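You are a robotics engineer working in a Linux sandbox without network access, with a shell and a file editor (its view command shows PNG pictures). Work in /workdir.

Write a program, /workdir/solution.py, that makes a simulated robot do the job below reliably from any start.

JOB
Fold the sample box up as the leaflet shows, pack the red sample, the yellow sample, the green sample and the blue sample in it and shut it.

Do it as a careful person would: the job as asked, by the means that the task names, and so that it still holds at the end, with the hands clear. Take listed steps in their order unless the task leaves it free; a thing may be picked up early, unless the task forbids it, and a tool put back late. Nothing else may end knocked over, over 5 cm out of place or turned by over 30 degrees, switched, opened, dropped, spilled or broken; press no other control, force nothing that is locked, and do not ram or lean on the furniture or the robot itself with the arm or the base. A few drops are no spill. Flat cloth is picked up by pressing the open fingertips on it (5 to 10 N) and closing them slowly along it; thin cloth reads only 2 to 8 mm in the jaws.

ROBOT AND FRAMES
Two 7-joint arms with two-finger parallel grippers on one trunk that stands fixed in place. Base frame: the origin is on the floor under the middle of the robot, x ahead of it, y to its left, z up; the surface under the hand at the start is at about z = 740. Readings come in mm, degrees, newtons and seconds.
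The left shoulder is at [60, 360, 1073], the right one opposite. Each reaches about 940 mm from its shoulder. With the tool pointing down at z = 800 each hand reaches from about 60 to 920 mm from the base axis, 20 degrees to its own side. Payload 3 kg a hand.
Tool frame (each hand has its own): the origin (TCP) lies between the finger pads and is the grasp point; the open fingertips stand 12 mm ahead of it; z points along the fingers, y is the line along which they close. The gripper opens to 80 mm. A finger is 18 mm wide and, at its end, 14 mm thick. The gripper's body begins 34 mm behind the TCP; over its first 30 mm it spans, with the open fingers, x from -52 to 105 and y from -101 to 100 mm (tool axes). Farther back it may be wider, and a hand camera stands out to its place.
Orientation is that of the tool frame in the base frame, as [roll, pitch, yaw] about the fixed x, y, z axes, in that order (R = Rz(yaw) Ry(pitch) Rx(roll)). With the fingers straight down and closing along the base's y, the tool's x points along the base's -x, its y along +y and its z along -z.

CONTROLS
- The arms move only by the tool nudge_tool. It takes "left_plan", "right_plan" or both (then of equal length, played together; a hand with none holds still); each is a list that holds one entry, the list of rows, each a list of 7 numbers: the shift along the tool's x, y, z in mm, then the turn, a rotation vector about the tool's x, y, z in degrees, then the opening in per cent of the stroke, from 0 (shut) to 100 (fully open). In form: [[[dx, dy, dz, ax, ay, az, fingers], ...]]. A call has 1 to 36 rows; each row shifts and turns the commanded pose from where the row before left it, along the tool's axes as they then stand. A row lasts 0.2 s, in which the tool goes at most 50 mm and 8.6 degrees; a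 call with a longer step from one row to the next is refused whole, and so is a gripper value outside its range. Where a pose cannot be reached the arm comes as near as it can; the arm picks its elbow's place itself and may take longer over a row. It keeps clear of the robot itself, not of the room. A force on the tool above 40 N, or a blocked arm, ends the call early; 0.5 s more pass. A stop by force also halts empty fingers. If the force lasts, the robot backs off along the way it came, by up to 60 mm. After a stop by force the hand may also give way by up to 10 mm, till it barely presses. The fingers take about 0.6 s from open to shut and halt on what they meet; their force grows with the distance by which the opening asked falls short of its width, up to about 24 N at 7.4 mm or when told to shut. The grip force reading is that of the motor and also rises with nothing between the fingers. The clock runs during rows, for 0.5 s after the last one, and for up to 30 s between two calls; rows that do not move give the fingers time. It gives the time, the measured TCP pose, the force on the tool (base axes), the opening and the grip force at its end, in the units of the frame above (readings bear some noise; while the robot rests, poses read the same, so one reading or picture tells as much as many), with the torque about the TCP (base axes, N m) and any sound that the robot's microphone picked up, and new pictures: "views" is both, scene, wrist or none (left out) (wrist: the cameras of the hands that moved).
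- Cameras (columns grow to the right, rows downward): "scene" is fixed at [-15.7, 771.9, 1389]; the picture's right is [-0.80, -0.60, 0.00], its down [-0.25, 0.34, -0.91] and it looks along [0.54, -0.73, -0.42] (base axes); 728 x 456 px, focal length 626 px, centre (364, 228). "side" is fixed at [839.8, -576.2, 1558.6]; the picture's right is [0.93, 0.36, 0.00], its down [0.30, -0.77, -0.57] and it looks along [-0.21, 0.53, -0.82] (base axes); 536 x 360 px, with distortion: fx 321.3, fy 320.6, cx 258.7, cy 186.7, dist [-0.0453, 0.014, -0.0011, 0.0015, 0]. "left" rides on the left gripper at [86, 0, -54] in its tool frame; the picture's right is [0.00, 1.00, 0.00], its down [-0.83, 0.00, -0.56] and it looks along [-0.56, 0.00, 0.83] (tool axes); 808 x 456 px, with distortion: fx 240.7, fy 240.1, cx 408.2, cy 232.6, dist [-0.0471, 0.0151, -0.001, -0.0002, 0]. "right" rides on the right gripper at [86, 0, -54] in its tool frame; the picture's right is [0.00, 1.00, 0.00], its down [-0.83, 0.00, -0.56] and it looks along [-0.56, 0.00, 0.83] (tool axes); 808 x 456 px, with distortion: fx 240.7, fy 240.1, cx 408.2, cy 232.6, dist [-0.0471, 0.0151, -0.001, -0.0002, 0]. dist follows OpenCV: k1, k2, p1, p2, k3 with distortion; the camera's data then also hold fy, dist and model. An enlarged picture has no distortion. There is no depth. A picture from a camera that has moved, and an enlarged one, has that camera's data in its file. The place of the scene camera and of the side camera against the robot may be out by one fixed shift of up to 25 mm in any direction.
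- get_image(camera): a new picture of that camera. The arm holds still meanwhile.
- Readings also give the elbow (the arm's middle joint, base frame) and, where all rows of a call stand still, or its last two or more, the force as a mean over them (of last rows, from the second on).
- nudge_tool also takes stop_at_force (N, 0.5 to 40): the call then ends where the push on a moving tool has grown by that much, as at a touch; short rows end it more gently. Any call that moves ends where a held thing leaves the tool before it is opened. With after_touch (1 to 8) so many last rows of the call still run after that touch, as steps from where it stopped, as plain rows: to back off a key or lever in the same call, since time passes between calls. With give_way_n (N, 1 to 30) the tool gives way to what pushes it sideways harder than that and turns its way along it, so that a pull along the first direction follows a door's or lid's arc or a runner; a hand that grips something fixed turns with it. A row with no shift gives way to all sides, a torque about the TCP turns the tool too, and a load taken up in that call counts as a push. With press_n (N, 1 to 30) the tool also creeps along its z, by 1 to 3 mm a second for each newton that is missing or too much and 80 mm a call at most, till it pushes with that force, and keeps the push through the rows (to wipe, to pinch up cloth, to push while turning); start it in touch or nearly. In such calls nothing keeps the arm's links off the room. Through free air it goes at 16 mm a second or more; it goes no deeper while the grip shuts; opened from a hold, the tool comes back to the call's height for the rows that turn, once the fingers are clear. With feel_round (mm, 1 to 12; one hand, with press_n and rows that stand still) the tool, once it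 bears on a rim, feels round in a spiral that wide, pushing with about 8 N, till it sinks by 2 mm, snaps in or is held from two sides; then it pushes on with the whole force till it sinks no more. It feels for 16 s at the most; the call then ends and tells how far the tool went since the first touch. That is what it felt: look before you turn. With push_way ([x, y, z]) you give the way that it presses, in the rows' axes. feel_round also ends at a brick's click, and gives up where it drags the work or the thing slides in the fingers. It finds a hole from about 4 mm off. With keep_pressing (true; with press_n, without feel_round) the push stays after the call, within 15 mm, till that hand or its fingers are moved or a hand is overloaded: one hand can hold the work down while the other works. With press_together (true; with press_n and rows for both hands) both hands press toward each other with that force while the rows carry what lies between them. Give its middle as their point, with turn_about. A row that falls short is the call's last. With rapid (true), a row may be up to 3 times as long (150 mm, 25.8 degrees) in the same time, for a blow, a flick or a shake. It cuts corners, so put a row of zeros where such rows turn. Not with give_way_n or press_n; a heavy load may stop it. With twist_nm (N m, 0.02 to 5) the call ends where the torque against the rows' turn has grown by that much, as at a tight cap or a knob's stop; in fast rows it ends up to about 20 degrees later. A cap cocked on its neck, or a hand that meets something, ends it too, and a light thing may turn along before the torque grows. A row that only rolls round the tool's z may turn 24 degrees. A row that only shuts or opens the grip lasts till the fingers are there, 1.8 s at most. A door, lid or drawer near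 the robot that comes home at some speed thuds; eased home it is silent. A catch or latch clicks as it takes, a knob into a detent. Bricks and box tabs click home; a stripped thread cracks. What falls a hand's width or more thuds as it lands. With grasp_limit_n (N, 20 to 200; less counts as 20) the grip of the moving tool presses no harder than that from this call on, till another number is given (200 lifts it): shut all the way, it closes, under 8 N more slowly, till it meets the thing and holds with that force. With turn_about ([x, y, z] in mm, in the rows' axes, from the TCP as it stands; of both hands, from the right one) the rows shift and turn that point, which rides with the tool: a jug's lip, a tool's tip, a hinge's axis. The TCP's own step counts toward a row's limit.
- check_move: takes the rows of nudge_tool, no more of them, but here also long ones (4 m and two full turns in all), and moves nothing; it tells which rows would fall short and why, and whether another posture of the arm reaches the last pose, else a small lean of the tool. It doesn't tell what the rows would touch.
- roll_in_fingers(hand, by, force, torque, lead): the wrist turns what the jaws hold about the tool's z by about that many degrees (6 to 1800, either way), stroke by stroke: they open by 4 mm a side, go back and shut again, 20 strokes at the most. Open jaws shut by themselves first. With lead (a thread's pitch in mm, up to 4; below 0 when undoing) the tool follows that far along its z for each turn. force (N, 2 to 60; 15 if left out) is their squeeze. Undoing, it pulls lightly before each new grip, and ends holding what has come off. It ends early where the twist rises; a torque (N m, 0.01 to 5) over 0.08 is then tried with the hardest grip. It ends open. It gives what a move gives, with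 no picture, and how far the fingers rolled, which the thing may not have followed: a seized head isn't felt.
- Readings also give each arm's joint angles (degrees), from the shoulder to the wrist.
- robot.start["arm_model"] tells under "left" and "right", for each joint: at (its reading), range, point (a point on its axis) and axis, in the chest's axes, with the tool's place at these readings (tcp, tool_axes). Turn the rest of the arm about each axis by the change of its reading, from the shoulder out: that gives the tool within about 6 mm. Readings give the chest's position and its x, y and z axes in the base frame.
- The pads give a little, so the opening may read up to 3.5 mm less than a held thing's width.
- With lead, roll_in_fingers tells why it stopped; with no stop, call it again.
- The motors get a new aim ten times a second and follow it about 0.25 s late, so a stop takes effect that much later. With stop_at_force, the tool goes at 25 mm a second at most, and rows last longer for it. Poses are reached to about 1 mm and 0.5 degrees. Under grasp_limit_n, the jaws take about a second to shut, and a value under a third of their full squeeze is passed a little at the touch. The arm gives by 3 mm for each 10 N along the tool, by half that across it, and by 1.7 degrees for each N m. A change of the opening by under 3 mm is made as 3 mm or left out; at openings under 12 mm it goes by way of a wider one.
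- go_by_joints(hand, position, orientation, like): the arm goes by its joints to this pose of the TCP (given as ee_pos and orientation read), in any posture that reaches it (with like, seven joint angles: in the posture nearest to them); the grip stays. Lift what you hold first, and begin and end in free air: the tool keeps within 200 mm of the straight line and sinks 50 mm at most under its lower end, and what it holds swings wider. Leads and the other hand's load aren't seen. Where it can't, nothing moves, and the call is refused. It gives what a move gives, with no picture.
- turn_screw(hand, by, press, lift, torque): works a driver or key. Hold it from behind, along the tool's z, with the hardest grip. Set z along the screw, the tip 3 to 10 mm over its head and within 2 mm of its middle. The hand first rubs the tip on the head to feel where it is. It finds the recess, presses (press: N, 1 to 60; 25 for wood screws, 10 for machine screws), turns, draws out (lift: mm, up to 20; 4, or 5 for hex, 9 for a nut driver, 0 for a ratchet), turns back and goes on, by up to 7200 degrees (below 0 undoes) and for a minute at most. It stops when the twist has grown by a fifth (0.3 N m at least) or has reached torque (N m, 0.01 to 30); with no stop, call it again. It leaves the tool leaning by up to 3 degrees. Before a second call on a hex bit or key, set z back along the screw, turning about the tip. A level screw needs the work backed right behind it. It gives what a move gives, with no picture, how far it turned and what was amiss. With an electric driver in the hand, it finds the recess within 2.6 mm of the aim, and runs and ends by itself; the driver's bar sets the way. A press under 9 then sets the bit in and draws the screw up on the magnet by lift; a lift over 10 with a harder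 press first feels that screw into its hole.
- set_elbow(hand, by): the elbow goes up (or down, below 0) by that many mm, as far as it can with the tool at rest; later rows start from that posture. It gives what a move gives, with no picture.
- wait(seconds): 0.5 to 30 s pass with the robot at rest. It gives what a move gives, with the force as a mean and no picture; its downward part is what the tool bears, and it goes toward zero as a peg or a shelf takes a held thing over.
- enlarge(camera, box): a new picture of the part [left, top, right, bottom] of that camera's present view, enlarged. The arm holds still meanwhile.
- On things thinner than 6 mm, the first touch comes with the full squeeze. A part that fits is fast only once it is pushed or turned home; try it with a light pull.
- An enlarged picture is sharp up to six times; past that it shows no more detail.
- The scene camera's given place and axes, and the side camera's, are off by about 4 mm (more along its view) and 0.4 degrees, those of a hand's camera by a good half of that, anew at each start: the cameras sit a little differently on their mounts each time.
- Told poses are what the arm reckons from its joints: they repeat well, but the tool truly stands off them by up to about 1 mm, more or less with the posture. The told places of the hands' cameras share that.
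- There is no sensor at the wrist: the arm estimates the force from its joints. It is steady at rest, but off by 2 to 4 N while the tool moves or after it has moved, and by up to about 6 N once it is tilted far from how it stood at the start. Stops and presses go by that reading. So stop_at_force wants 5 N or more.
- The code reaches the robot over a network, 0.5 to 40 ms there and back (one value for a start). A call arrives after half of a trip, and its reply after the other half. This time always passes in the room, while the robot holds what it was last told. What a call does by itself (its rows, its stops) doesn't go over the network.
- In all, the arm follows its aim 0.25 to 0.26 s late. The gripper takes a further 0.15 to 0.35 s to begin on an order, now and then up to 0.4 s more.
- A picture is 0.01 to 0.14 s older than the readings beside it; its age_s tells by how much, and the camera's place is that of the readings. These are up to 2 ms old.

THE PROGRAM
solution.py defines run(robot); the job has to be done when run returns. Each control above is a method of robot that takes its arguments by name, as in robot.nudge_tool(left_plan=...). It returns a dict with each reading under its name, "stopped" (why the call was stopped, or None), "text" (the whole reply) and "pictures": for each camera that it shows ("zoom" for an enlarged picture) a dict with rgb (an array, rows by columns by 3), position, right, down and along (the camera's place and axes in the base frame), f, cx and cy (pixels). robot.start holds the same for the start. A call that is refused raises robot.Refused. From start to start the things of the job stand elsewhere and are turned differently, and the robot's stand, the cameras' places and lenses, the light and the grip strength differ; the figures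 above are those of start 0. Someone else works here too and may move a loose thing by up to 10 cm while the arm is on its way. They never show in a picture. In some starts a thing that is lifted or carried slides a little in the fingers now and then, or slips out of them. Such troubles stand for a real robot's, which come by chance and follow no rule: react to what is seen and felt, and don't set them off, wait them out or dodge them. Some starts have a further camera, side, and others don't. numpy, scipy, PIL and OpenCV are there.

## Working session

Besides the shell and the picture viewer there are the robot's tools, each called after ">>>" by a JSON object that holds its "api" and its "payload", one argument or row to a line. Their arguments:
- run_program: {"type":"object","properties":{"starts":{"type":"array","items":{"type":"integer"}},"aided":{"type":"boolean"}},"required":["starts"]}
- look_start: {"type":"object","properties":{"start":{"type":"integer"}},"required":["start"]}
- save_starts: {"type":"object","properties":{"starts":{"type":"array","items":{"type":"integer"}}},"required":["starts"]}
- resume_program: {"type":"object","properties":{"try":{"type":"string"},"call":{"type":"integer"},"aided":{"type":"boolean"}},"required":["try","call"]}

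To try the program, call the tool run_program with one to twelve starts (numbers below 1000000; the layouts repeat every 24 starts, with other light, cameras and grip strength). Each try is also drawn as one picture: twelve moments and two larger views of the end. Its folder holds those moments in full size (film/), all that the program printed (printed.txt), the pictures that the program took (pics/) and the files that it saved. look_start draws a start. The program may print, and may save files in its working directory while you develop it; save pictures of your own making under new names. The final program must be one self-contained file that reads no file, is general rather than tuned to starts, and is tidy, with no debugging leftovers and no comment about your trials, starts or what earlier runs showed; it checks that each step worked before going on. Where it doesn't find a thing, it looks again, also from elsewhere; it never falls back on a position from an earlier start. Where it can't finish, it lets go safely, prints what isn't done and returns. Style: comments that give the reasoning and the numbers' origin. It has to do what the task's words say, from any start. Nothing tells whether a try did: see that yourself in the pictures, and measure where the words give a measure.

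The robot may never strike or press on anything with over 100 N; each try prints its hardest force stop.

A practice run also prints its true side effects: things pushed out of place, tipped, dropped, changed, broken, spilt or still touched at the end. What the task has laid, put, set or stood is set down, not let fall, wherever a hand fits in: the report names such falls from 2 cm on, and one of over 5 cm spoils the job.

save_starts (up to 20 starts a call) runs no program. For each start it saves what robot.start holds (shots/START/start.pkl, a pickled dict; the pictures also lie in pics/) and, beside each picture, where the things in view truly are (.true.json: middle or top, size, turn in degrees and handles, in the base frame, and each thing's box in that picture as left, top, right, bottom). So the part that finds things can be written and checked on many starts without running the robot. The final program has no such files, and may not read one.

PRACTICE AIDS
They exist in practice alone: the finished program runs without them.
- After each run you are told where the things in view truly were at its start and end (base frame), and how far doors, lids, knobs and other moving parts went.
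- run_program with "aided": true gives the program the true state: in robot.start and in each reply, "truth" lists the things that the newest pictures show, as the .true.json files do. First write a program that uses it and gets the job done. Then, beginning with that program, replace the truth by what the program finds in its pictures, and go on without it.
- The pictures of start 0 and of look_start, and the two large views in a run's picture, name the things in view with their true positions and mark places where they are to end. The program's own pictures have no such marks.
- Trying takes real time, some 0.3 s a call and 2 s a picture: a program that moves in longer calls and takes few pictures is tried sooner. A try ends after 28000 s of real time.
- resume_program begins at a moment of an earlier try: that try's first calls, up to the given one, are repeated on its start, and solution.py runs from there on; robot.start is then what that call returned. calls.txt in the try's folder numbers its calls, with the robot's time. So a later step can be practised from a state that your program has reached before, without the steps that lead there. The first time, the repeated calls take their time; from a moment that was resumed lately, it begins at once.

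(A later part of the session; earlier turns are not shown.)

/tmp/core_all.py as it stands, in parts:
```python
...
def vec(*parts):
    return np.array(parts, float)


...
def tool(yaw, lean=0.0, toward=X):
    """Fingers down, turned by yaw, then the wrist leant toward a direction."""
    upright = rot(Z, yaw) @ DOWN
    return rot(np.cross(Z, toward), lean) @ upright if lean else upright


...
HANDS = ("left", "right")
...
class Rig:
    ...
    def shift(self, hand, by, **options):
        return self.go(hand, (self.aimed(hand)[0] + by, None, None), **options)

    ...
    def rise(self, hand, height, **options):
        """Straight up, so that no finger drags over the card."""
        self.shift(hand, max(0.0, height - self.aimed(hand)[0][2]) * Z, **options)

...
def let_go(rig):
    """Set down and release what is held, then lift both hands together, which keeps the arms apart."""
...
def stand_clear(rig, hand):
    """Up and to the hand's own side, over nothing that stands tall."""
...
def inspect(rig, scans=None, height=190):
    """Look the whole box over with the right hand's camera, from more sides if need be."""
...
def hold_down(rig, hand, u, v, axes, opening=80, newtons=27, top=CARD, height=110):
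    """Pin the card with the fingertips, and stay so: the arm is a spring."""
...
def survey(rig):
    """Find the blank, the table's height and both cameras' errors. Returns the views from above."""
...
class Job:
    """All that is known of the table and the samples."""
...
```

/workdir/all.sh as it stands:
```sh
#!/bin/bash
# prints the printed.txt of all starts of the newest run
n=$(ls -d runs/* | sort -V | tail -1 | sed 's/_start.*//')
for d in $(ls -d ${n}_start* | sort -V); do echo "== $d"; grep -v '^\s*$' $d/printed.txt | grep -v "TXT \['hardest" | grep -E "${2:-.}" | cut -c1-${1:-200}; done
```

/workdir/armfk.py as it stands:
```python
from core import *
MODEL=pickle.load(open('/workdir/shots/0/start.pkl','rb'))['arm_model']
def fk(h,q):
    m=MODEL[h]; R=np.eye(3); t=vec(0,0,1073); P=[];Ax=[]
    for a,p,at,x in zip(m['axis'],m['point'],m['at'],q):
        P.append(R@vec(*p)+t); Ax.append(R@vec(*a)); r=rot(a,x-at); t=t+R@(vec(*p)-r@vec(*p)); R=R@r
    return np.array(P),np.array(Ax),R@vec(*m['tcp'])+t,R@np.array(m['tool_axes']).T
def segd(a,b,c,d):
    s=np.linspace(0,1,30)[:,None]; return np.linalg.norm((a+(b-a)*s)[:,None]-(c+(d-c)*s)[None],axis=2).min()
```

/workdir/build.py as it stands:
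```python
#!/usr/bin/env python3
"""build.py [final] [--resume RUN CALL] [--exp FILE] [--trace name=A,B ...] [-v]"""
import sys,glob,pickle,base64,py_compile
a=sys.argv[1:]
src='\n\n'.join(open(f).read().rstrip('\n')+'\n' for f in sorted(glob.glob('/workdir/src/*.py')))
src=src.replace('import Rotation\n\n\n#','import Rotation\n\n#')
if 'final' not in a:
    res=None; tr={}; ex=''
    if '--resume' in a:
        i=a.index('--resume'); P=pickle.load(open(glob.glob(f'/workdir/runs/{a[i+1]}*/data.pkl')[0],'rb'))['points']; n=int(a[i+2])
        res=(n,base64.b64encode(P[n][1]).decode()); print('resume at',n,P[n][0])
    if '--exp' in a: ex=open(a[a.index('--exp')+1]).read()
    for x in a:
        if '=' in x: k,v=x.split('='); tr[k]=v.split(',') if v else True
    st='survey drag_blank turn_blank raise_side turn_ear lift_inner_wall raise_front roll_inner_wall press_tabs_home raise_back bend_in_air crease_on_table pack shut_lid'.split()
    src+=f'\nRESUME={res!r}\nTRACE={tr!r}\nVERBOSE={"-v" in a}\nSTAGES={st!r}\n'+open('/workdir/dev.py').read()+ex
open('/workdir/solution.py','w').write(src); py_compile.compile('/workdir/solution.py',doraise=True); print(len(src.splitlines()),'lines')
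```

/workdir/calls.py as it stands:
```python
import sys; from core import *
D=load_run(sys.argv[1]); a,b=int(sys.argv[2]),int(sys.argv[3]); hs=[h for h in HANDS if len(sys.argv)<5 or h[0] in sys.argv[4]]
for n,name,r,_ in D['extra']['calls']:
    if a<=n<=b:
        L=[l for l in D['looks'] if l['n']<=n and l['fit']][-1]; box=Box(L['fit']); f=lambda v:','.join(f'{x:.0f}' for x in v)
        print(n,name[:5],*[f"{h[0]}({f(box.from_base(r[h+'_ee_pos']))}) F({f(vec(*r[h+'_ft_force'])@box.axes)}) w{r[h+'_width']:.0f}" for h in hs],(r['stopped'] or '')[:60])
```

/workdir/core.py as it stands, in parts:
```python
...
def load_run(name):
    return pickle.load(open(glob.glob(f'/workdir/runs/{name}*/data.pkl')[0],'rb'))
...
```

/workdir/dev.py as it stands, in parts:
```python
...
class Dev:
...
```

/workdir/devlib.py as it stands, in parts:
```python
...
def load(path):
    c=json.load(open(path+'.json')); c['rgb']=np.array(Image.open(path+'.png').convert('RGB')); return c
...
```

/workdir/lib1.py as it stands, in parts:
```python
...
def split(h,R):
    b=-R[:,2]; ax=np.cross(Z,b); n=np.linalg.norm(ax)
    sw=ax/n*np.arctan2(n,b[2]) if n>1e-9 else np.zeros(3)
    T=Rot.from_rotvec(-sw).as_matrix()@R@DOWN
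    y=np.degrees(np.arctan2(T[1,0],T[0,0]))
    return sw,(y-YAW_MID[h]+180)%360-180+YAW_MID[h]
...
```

```bash
cd /workdir; cat > /tmp/a.py <<'E'
import sys; sys.path.insert(0,'/workdir')
from armfk import *
for d in sorted(glob.glob('runs/07[23]*')):
    D=load_run(d[5:]+'/..'*0) if 0 else pickle.load(open(d+'/data.pkl','rb'))
    for n,name,r,_ in D['extra']['calls']:
        if r['stopped'] and 'limit' in r['stopped']:
            tag=D['points'][max(k for k in D['points'] if k<n)][0]
            print(d[5:],n,tag,r['stopped'][:20],r['stopped'].split('limit')[1][:9])
D=pickle.load(open('runs/073_start11/data.pkl','rb'))
for L in D['looks']:
    if 80<L['n']<110: print(L['n'],{k:round(v,1) for k,v in L['truth'].items() if k in('x','y','yaw')})
for n,name,r,_ in D['extra']['calls']:
    if 98<=n<=100: print(n,[ (r[h+'_joint angles'],r[h+'_orientation'],r[h+'_width'],r[h+'_moment']) for h in HANDS])
D=pickle.load(open('runs/072_start2/data.pkl','rb'))
for n,name,r,_ in D['extra']['calls']:
    if 55<=n<=56: print(n,[ (r[h+'_joint angles'],r[h+'_orientation'],r[h+'_width'],r[h+'_moment']) for h in HANDS[1:]])
E
python3 /tmp/a.py; ls runs/073_start11 runs/073_start11/pics | head -20; python3 calls.py 073_start4 88 112 | grep -v get_i
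```

```text
072_start11 379 roll_inner_wall stopped in row 3 (le  at 40 N 
072_start11 432 roll_inner_wall stopped in row 4 (le  at 48 N 
072_start2 56 slide_blank stopped in row 6 (ri  at 40 N 
073_start11 100 turn_blank stopped in row 2 (ri  at 198 N
073_start11 301 lift_inner_wall stopped in row 9 (le  at 40 N 
073_start13 160 raise_side[-1] stopped in row 27 (l  at 46 N 
073_start16 88 raise_side[1] stopped in row 2 (le  at 40 N 
073_start4 106 raise_side[1] stopped in row 10 (r  at 40 N 
85 {'x': 619.0, 'y': -155.0, 'yaw': -2.0}
89 {'x': 619.0, 'y': -155.0, 'yaw': -2.0}
95 {'x': 620.0, 'y': -155.0, 'yaw': -2.0}
108 {'x': 600.0, 'y': -152.0, 'yaw': 1.0}
98 [([6.0, 55.8, 31.8, 91.6, -38.7, 44.2, -37.1], [-180.0, 0.0, 87.8], 80.1, [-0.19, 0.15, -0.1]), ([-5.7, 35.6, 10.8, 122.4, -15.1, 23.3, -69.8], [-180.0, 0.3, -93.1], 79.6, [-0.03, -0.08, 0.0])]
99 [([5.9, 55.8, 31.8, 91.6, -38.7, 44.1, -37.1], [-180.0, 0.0, 87.8], 80.1, [-0.21, 0.21, -0.1]), ([-5.7, 35.6, 10.8, 122.4, -15.1, 23.3, -69.8], [-180.0, 0.3, -93.1], 79.6, [-0.03, -0.09, -0.02])]
100 [([5.8, 56.0, 32.2, 91.5, -39.2, 44.4, -36.5], [-180.0, 0.0, 88.0], 79.9, [-0.05, 0.08, -0.15]), ([-5.3, 35.5, 10.8, 122.4, -15.3, 23.3, -69.7], [-180.0, 0.2, -92.7], 79.9, [0.15, -0.02, 0.1])]
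55 [([-5.7, 37.0, 10.0, 119.2, -14.2, 24.9, -90.3], [-179.9, 0.1, -74.4], 79.7, [-0.25, 0.29, -0.05])]
56 [([-3.2, 36.0, 10.0, 121.0, -14.7, 24.1, -87.4], [179.9, -0.1, -74.2], 79.6, [-0.05, 0.02, -0.04])]
runs/073_start11:
calls.txt
data.pkl
film
film.png
pics
printed.txt
solution.py

runs/073_start11/pics:
000_left.json
000_left.png
000_right.json
000_right.png
000_scene.json
000_scene.png
000_side.json
000_side.png
002_right.json
002_right.png
89 nudge l(-96,333,260) F(-1,1,0) w80 r(-21,-49,190) F(-0,0,1) w80 
90 nudge l(-96,333,260) F(-1,1,-1) w80 r(-101,-269,260) F(0,-0,-0) w80 
91 nudge l(0,97,89) F(-1,1,-1) w80 r(-102,-269,260) F(-1,-0,-0) w80 
93 nudge l(1,98,39) F(-1,1,-0) w80 r(-102,-269,260) F(-1,0,0) w80 
94 nudge l(1,98,14) F(-1,1,1) w80 r(-102,-268,260) F(-1,0,-0) w80 stopped in row 11 (left hand): the force on the tool changed
95 nudge l(1,98,14) F(-2,1,8) w80 r(-102,-269,260) F(-1,0,-0) w80 
96 nudge l(0,98,90) F(-0,-0,-1) w80 r(-102,-268,260) F(-1,-0,0) w80 
97 nudge l(0,98,90) F(-1,1,-1) w80 r(162,-52,111) F(-1,-0,-1) w0 
98 nudge l(-31,54,109) F(-0,0,-0) w80 r(161,-52,112) F(-1,0,0) w0 
100 nudge l(-30,54,54) F(-1,1,0) w80 r(161,-51,112) F(-1,0,0) w0 
101 nudge l(-29,54,17) F(-0,0,-0) w80 r(161,-51,112) F(-1,0,0) w0 
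102 nudge l(-28,54,15) F(-5,4,18) w80 r(161,-51,112) F(-1,0,0) w0 
103 nudge l(-28,53,15) F(-7,6,24) w80 r(161,-51,112) F(-1,0,0) w0 
105 nudge l(-29,54,15) F(-7,6,25) w80 r(156,-52,57) F(1,-1,-0) w0 
106 nudge l(-29,54,15) F(0,-0,0) w80 r(156,-52,14) F(1,-1,1) w0 stopped in row 10 (right hand): the force on the tool passed
107 nudge l(-29,54,15) F(-1,1,2) w80 r(143,-53,14) F(3,-2,2) w0 
108 nudge l(-29,53,15) F(-1,0,2) w80 r(39,-52,54) F(1,-0,-0) w0 
109 nudge l(-28,54,148) F(-1,-0,-2) w80 r(37,-52,187) F(1,-1,-1) w0 
110 nudge l(-29,114,148) F(1,0,-1) w80 r(37,-112,188) F(1,0,-1) w0 
111 nudge l(-29,114,148) F(1,0,-1) w80 r(37,-112,188) F(1,-0,-1) w0 
112 nudge l(-98,333,258) F(0,1,-1) w80 r(37,-112,188) F(2,0,-1) w0 
```

```bash
cd /workdir
cat > /tmp/e2.py <<'E'
def experiment(robot):
    job=Job(robot); rig=job.rig; survey(rig); stand_clear(rig,'left')
    V=[('flat open',tool(90),80),('lean open',tool(90,12,-Y),80),('lean shut',tool(90,12,-Y),0)]
    k=int(rig.box['x'])%3; res={v[0]:[0,[]] for v in V}; x0=rig.box['x']
    for rep in range(9):
        name,axes,op=V[(rep+k)%3]
        try:
            hold_down(rig,'right',0,-20,axes,opening=op,newtons=12)
            rig.shift('right',vec(np.clip(x0-rig.box['x'],-30,30),0,0),step=8)
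            for i in range(8):
                rig.shift('right',vec(-40 if i%2==0 else 40,(-10,-10,10,10)[i%4],0),step=8); res[name][0]+=1
            rig.rise('right',110,step=20)
        except Trouble as t:
            res[name][1].append((Dev.n,str(t).split('limit')[-1][:9])); let_go(rig)
        inspect(rig)
    print('RESULT',res)
E
./build.py --exp /tmp/e2.py
```

```text
2207 lines
```

>>> {"api": "run_program", "payload": {
  "starts": [2,11,4,6],
  "aided": true
}}

```text
start 2: the program ran to its end; ended at 344 s after 228 calls; force stops 0; side effects: none; picture: runs/074_start2/film.png
truly, at the start (base frame, mm): sample box middle [629.0, -302.0, 741.0], turned -164.0 degrees; red sample middle [556.0, 10.0, 755.0], turned -87.0 degrees; sample box inside top [630.0, -304.0, 743.0], turned -164.0 degrees; yellow sample middle [594.0, -89.0, 755.0], turned 4.0 degrees; green sample middle [769.0, -119.0, 755.0], turned 101.0 degrees; blue sample middle [848.0, -84.0, 755.0], turned 35.0 degrees; sample box right side middle [520.0, -334.0, 741.0], turned to 0.0 degrees (shut 90.0, open 0.0); sample box right back ear middle [546.0, -424.0, 741.0], turned to 0.0 degrees (shut 90.0, open 0.0); sample box right front ear middle [493.0, -241.0, 741.0], turned to -0.0 degrees (shut 90.0, open 0.0); piston needle middle [397.0, 110.0, 772.0], turned 90.0 degrees; sample box right lid wing middle [581.0, -510.0, 741.0], turned to 0.0 degrees (shut 90.0, open 0.0); sample box back wall middle [656.0, -393.0, 741.0], turned to -0.0 degrees (shut 90.0, open 0.0); piston needle middle [397.0, 160.0, 772.0], turned 90.0 degrees; sample box inner wall middle [589.0, -162.0, 741.0], turned to 0.0 degrees (shut 90.0, open 0.0); sample box front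 wall middle [603.0, -211.0, 741.0], turned to -0.0 degrees (shut 90.0, open 0.0); sample box lid middle [680.0, -478.0, 741.0], turned to -0.0 degrees (shut 90.0, open 0.0)
truly, at the end (base frame, mm): sample box middle [629.0, -306.0, 742.0], turned -160.0 degrees; red sample middle [556.0, 10.0, 755.0], turned -87.0 degrees; sample box inside top [630.0, -308.0, 743.0], turned -160.0 degrees; yellow sample middle [594.0, -89.0, 755.0], turned 4.0 degrees; green sample middle [769.0, -119.0, 755.0], turned 101.0 degrees; blue sample middle [848.0, -84.0, 755.0], turned 35.0 degrees; sample box back wall middle [662.0, -395.0, 742.0], turned to -0.0 degrees (shut 90.0, open 0.0); sample box right back ear middle [555.0, -434.0, 742.0], turned to 0.1 degrees (shut 90.0, open 0.0); sample box right side middle [522.0, -346.0, 742.0], turned to 0.1 degrees (shut 90.0, open 0.0); sample box lid middle [693.0, -478.0, 741.0], turned to 0.0 degrees (shut 90.0, open 0.0); sample box left back ear middle [769.0, -354.0, 742.0], turned to 0.0 degrees (shut 90.0, open 0.0); sample box left side middle [736.0, -267.0, 742.0], turned to 0.0 degrees (shut 90.0, open 0.0); sample box front wall middle [596.0, -218.0, 742.0], turned to 0.0 degrees (shut 90.0, open 0.0); sample box right lid wing middle [597.0, -517.0, 742.0], turned to 0.0 degrees (shut 90.0, open 0.0); sample box wall top middle [587.0, -194.0, 742.0], turned to 0.0 degrees (shut 90.0, open 0.0); sample box right front ear middle [488.0, -256.0, 742.0], turned to 0.0 degrees (shut 90.0, open 0.0)
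truly, parts that move: sample box right side turns from 90 (shut) to 0 (open) degrees: 0 at the start, 0 to 0.1 on the way, 0.1 at the end; sample box right back ear turns from 90 (shut) to 0 (open) degrees: 0 at the start, 0 to 0.1 on the way, 0.1 at the end; sample box right front ear turns from 90 (shut) to 0 (open) degrees: -0 at the start, -0 to -0 on the way, 0 at the end; sample box right lid wing turns from 90 (shut) to 0 (open) degrees: 0 at the start, 0 to 0 on the way, 0 at the end; sample box back wall turns from 90 (shut) to 0 (open) degrees: -0 at the start, -0 to -0 on the way, -0 at the end; sample box inner wall turns from 90 (shut) to 0 (open) degrees: 0 at the start, 0 to 0 on the way, -0 at the end; sample box front wall turns from 90 (shut) to 0 (open) degrees: -0 at the start, -0 to -0 on the way, 0 at the end; sample box lid turns from 90 (shut) to 0 (open) degrees: -0 at the start, -0 to -0 on the way, 0 at the end

start 11: the program ran to its end; ended at 333 s after 221 calls; force stops 1, the hardest at 40 N; side effects: none; picture: runs/074_start11/film.png
truly, at the start (base frame, mm): sample box middle [699.0, -31.0, 741.0], turned 165.0 degrees; red sample middle [600.0, 188.0, 755.0], turned -114.0 degrees; sample box inside top [698.0, -33.0, 743.0], turned 165.0 degrees; yellow sample middle [681.0, 185.0, 755.0], turned -86.0 degrees; green sample middle [916.0, 159.0, 755.0], turned 11.0 degrees; blue sample middle [762.0, 209.0, 755.0], turned -173.0 degrees; piston needle middle [447.0, 360.0, 772.0], turned 90.0 degrees; piston needle middle [447.0, 310.0, 772.0], turned 90.0 degrees; sample box lid middle [653.0, -209.0, 741.0], turned to -0.0 degrees (shut 90.0, open 0.0); piston needle middle [447.0, 410.0,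 772.0], turned 90.0 degrees; sample box back wall middle [675.0, -123.0, 741.0], turned to -0.0 degrees (shut 90.0, open 0.0); sample box right lid wing middle [551.0, -186.0, 741.0], turned to 0.0 degrees (shut 90.0, open 0.0); sample box lid flap middle [632.0, -291.0, 741.0], turned to 0.0 degrees (shut 90.0, open 0.0); valve spring middle [399.0, 360.0, 760.0], turned 90.0 degrees; sample box right back ear middle [565.0, -94.0, 741.0], turned to 0.0 degrees (shut 90.0, open 0.0); valve spring middle [399.0, 310.0, 760.0], turned 90.0 degrees
truly, at the end (base frame, mm): sample box middle [688.0, 15.0, 742.0], turned 169.0 degrees; red sample middle [599.0, 201.0, 755.0], turned -110.0 degrees; sample box inside top [688.0, 13.0, 743.0], turned 169.0 degrees; yellow sample middle [698.0, 219.0, 755.0], turned -62.0 degrees; green sample middle [916.0, 159.0, 755.0], turned 11.0 degrees; blue sample middle [762.0, 209.0, 755.0], turned -173.0 degrees; sample box back wall middle [670.0, -77.0, 742.0], turned to -0.0 degrees (shut 90.0, open 0.0); sample box right back ear middle [558.0, -54.0, 742.0], turned to 0.1 degrees (shut 90.0, open 0.0); sample box right side middle [576.0, 37.0, 742.0], turned to 0.1 degrees (shut 90.0, open 0.0); sample box lid middle [652.0, -165.0, 741.0], turned to -0.0 degrees (shut 90.0, open 0.0); sample box left back ear middle [781.0, -99.0, 742.0], turned to 0.1 degrees (shut 90.0, open 0.0); sample box left side middle [800.0, -7.0, 742.0], turned to 0.1 degrees (shut 90.0, open 0.0); piston needle middle [447.0, 360.0, 772.0], turned 90.0 degrees; piston needle middle [447.0, 310.0, 772.0], turned 90.0 degrees; sample box front wall middle [707.0, 108.0, 742.0], turned to 0.0 degrees (shut 90.0, open 0.0); piston needle middle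 [447.0, 410.0, 772.0], turned 90.0 degrees
truly, parts that move: sample box lid turns from 90 (shut) to 0 (open) degrees: -0 at the start, -0 to -0 on the way, -0 at the end; sample box back wall turns from 90 (shut) to 0 (open) degrees: -0 at the start, -0 to -0 on the way, -0 at the end; sample box right lid wing turns from 90 (shut) to 0 (open) degrees: 0 at the start, 0 to 0 on the way, 0 at the end; sample box lid flap turns from 90 (shut) to 0 (open) degrees: 0 at the start, 0 to 0 on the way, 0 at the end; sample box right back ear turns from 90 (shut) to 0 (open) degrees: 0 at the start, 0 to 0.1 on the way, 0.1 at the end; sample box right front ear turns from 90 (shut) to 0 (open) degrees: -0 at the start, -0 to -0 on the way, 0 at the end; sample box right side turns from 90 (shut) to 0 (open) degrees: 0 at the start, 0 to 0.1 on the way, 0.1 at the end; sample box inner wall turns from 90 (shut) to 0 (open) degrees: 0 at the start, 0 to 0 on the way, -0 at the end

start 4: the program ran to its end; ended at 353 s after 228 calls; force stops 0; side effects: none; picture: runs/074_start4/film.png
truly, at the start (base frame, mm): sample box middle [725.0, -115.0, 741.0], turned -167.0 degrees; red sample middle [603.0, 107.0, 755.0], turned -53.0 degrees; sample box inside top [725.0, -117.0, 743.0], turned -167.0 degrees; yellow sample middle [762.0, 138.0, 755.0], turned -68.0 degrees; green sample middle [630.0, 212.0, 755.0], turned 126.0 degrees; blue sample middle [922.0, 167.0, 755.0], turned -140.0 degrees; piston needle middle [447.0, 360.0, 772.0], turned 90.0 degrees; piston needle middle [447.0, 410.0, 772.0], turned 90.0 degrees; piston needle middle [447.0, 310.0, 772.0], turned 90.0 degrees; sample box right back ear middle [636.0, -233.0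, 741.0], turned to 0.0 degrees (shut 90.0, open 0.0); sample box right side middle [614.0, -142.0, 741.0], turned to 0.0 degrees (shut 90.0, open 0.0); sample box back wall middle [747.0, -207.0, 741.0], turned to -0.0 degrees (shut 90.0, open 0.0); blue bonnet middle [463.0, 490.0, 770.0], turned 90.0 degrees; needle stand middle [423.0, 360.0, 757.0], turned -90.0 degrees; sample box right lid wing middle [667.0, -320.0, 741.0], turned to 0.0 degrees (shut 90.0, open 0.0); sample box lid middle [767.0, -294.0, 741.0], turned to -0.0 degrees (shut 90.0, open 0.0)
truly, at the end (base frame, mm): sample box middle [701.0, -106.0, 742.0], turned -165.0 degrees; red sample middle [603.0, 107.0, 755.0], turned -53.0 degrees; sample box inside top [702.0, -107.0, 743.0], turned -165.0 degrees; yellow sample middle [762.0, 138.0, 755.0], turned -68.0 degrees; green sample middle [630.0, 212.0, 755.0], turned 126.0 degrees; blue sample middle [922.0, 167.0, 755.0], turned -140.0 degrees; sample box back wall middle [726.0, -197.0, 742.0], turned to -0.0 degrees (shut 90.0, open 0.0); sample box right back ear middle [616.0, -226.0, 742.0], turned to 0.1 degrees (shut 90.0, open 0.0); sample box left back ear middle [836.0, -166.0, 742.0], turned to 0.0 degrees (shut 90.0, open 0.0); sample box right side middle [591.0, -135.0, 742.0], turned to 0.1 degrees (shut 90.0, open 0.0); sample box left side middle [812.0, -76.0, 742.0], turned to 0.0 degrees (shut 90.0, open 0.0); sample box lid middle [749.0, -283.0, 742.0], turned to 0.0 degrees (shut 90.0, open 0.0); sample box front wall middle [677.0, -15.0, 742.0], turned to 0.0 degrees (shut 90.0, open 0.0); piston needle middle [447.0, 310.0, 772.0], turned 90.0 degrees; sample box right lid wing middle [650.0, -312.0, 742.0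], turned to 0.0 degrees (shut 90.0, open 0.0); sample box left lid wing middle [850.0, -258.0, 742.0], turned to 0.0 degrees (shut 90.0, open 0.0)
truly, parts that move: sample box right back ear turns from 90 (shut) to 0 (open) degrees: 0 at the start, 0 to 0.1 on the way, 0.1 at the end; sample box right side turns from 90 (shut) to 0 (open) degrees: 0 at the start, 0 to 0.1 on the way, 0.1 at the end; sample box back wall turns from 90 (shut) to 0 (open) degrees: -0 at the start, -0 to -0 on the way, -0 at the end; sample box right lid wing turns from 90 (shut) to 0 (open) degrees: 0 at the start, 0 to 0 on the way, 0 at the end; sample box lid turns from 90 (shut) to 0 (open) degrees: -0 at the start, -0 to -0 on the way, 0 at the end; sample box inner wall turns from 90 (shut) to 0 (open) degrees: 0 at the start, 0 to 0 on the way, -0 at the end; sample box right front ear turns from 90 (shut) to 0 (open) degrees: -0 at the start, -0 to -0 on the way, 0 at the end; sample box wall top turns from 90 (shut) to 0 (open) degrees: -0 at the start, -0 to -0 on the way, 0 at the end

start 6: the program ran to its end; ended at 349 s after 227 calls; force stops 1, the hardest at 40 N; side effects: none; picture: runs/074_start6/film.png
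truly, at the start (base frame, mm): sample box middle [663.0, -309.0, 741.0], turned 165.0 degrees; red sample middle [542.0, 30.0, 755.0], turned -165.0 degrees; sample box inside top [663.0, -310.0, 743.0], turned 165.0 degrees; yellow sample middle [631.0, 20.0, 755.0], turned -38.0 degrees; green sample middle [535.0, -83.0, 755.0], turned -81.0 degrees; blue sample middle [639.0, -72.0, 755.0], turned 135.0 degrees; sample box right side middle [553.0, -279.0, 741.0], turned to 0.0 degrees (shut 90.0, open 0.0); sample box right back ear middle [529.0, -370.0, 741.0], turned to 0.0 degrees (shut 90.0, open 0.0); piston needle middle [397.0, 110.0, 772.0], turned 90.0 degrees; sample box right front ear middle [577.0, -186.0, 741.0], turned to -0.0 degrees (shut 90.0, open 0.0); piston needle middle [397.0, 160.0, 772.0], turned 90.0 degrees; sample box right lid wing middle [515.0, -462.0, 741.0], turned to 0.0 degrees (shut 90.0, open 0.0); valve spring middle [349.0, 110.0, 760.0], turned 90.0 degrees; valve spring middle [349.0, 160.0, 760.0], turned 90.0 degrees; piston needle middle [397.0, 210.0, 772.0], turned 90.0 degrees; sample box back wall middle [639.0, -400.0, 741.0], turned to -0.0 degrees (shut 90.0, open 0.0)
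truly, at the end (base frame, mm): sample box middle [657.0, -299.0, 742.0], turned 170.0 degrees; red sample middle [542.0, 30.0, 755.0], turned -165.0 degrees; sample box inside top [656.0, -301.0, 743.0], turned 170.0 degrees; yellow sample middle [631.0, 20.0, 755.0], turned -38.0 degrees; green sample middle [535.0, -83.0, 755.0], turned -81.0 degrees; blue sample middle [639.0, -72.0, 755.0], turned 135.0 degrees; sample box back wall middle [641.0, -392.0, 742.0], turned to -0.0 degrees (shut 90.0, open 0.0); sample box right back ear middle [529.0, -372.0, 742.0], turned to 0.1 degrees (shut 90.0, open 0.0); sample box right side middle [544.0, -280.0, 742.0], turned to 0.1 degrees (shut 90.0, open 0.0); sample box lid middle [626.0, -480.0, 742.0], turned to -0.0 degrees (shut 90.0, open 0.0); sample box left back ear middle [753.0, -411.0, 742.0], turned to 0.2 degrees (shut 90.0, open 0.0); sample box left side middle [769.0, -319.0, 742.0], turned to 0.0 degrees (shut 90.0, open 0.0); sample box front wall middle [673.0, -206.0, 742.0], turned to 0.0 degrees (shut 90.0, open 0.0); sample box right lid wing middle [523.0, -465.0, 742.0], turned to 0.0 degrees (shut 90.0, open 0.0); sample box wall top middle [677.0, -181.0, 742.0], turned to -0.0 degrees (shut 90.0, open 0.0); sample box right front ear middle [561.0, -185.0, 742.0], turned to 0.0 degrees (shut 90.0, open 0.0)
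truly, parts that move: sample box right side turns from 90 (shut) to 0 (open) degrees: 0 at the start, 0 to 0.1 on the way, 0.1 at the end; sample box right back ear turns from 90 (shut) to 0 (open) degrees: 0 at the start, 0 to 0.1 on the way, 0.1 at the end; sample box right front ear turns from 90 (shut) to 0 (open) degrees: -0 at the start, -0 to -0 on the way, 0 at the end; sample box right lid wing turns from 90 (shut) to 0 (open) degrees: 0 at the start, 0 to 0 on the way, 0 at the end; sample box back wall turns from 90 (shut) to 0 (open) degrees: -0 at the start, -0 to -0 on the way, -0 at the end; sample box front wall turns from 90 (shut) to 0 (open) degrees: -0 at the start, -0 to -0 on the way, 0 at the end; sample box lid turns from 90 (shut) to 0 (open) degrees: -0 at the start, -0 to -0 on the way, -0 at the end; sample box left back ear turns from 90 (shut) to 0 (open) degrees: 0 at the start, 0 to 0.2 on the way, 0.2 at the end
```

```bash
cd /workdir; ls; ls src; wc -l src/*; ./all.sh 200 'RESULT|limit' | head -60
```

```text
__pycache__
all.sh
armfk.py
build.py
calls.py
core.py
dev.py
devlib.py
ed.py
guard.py
last.sh
lay.py
lib0.py
lib1.py
mk.sh
ortho.py
pics
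refit.py
runs
shots
solution.py
src
start0
steps.py
tools_list.py
v
wrap.txt
00_head.py
10_geometry.py
20_box.py
30_camera.py
40_fit.py
50_samples.py
55_table.py
60_rig.py
65_plan.py
70_look.py
72_pack.py
75_fold.py
80_lid.py
90_run.py
   10 src/00_head.py
   84 src/10_geometry.py
  166 src/20_box.py
   91 src/30_camera.py
  158 src/40_fit.py
  120 src/50_samples.py
   85 src/55_table.py
  236 src/60_rig.py
  213 src/65_plan.py
  156 src/70_look.py
  196 src/72_pack.py
  264 src/75_fold.py
  191 src/80_lid.py
   56 src/90_run.py
 2026 total
== runs/074_start2
RESULT {'flat open': [24, []], 'lean open': [24, []], 'lean shut': [24, []]}
== runs/074_start4
RESULT {'flat open': [24, []], 'lean open': [24, []], 'lean shut': [24, []]}
== runs/074_start6
  #43 TXT ['stopped in row 6 (right hand): the force on the tool passed its limit at 40 N (the readings are from after the stop); the commanded pose is now the measured one']
RESULT {'flat open': [24, []], 'lean open': [21, [(43, ' at 40 N ')]], 'lean shut': [24, []]}
== runs/074_start11
  #103 TXT ['stopped in row 2 (right hand): the force on the tool passed its limit at 40 N (the readings are from after the stop); the commanded pose is now the measured one']
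RESULT {'flat open': [24, []], 'lean open': [16, [(103, ' at 40 N ')]], 'lean shut': [24, []]}
```

```bash
cd /workdir; cat /tmp/e2.py
```

```text
def experiment(robot):
    job=Job(robot); rig=job.rig; survey(rig); stand_clear(rig,'left')
    V=[('flat open',tool(90),80),('lean open',tool(90,12,-Y),80),('lean shut',tool(90,12,-Y),0)]
    k=int(rig.box['x'])%3; res={v[0]:[0,[]] for v in V}; x0=rig.box['x']
    for rep in range(9):
        name,axes,op=V[(rep+k)%3]
        try:
            hold_down(rig,'right',0,-20,axes,opening=op,newtons=12)
            rig.shift('right',vec(np.clip(x0-rig.box['x'],-30,30),0,0),step=8)
            for i in range(8):
                rig.shift('right',vec(-40 if i%2==0 else 40,(-10,-10,10,10)[i%4],0),step=8); res[name][0]+=1
            rig.rise('right',110,step=20)
        except Trouble as t:
            res[name][1].append((Dev.n,str(t).split('limit')[-1][:9])); let_go(rig)
        inspect(rig)
    print('RESULT',res)
```

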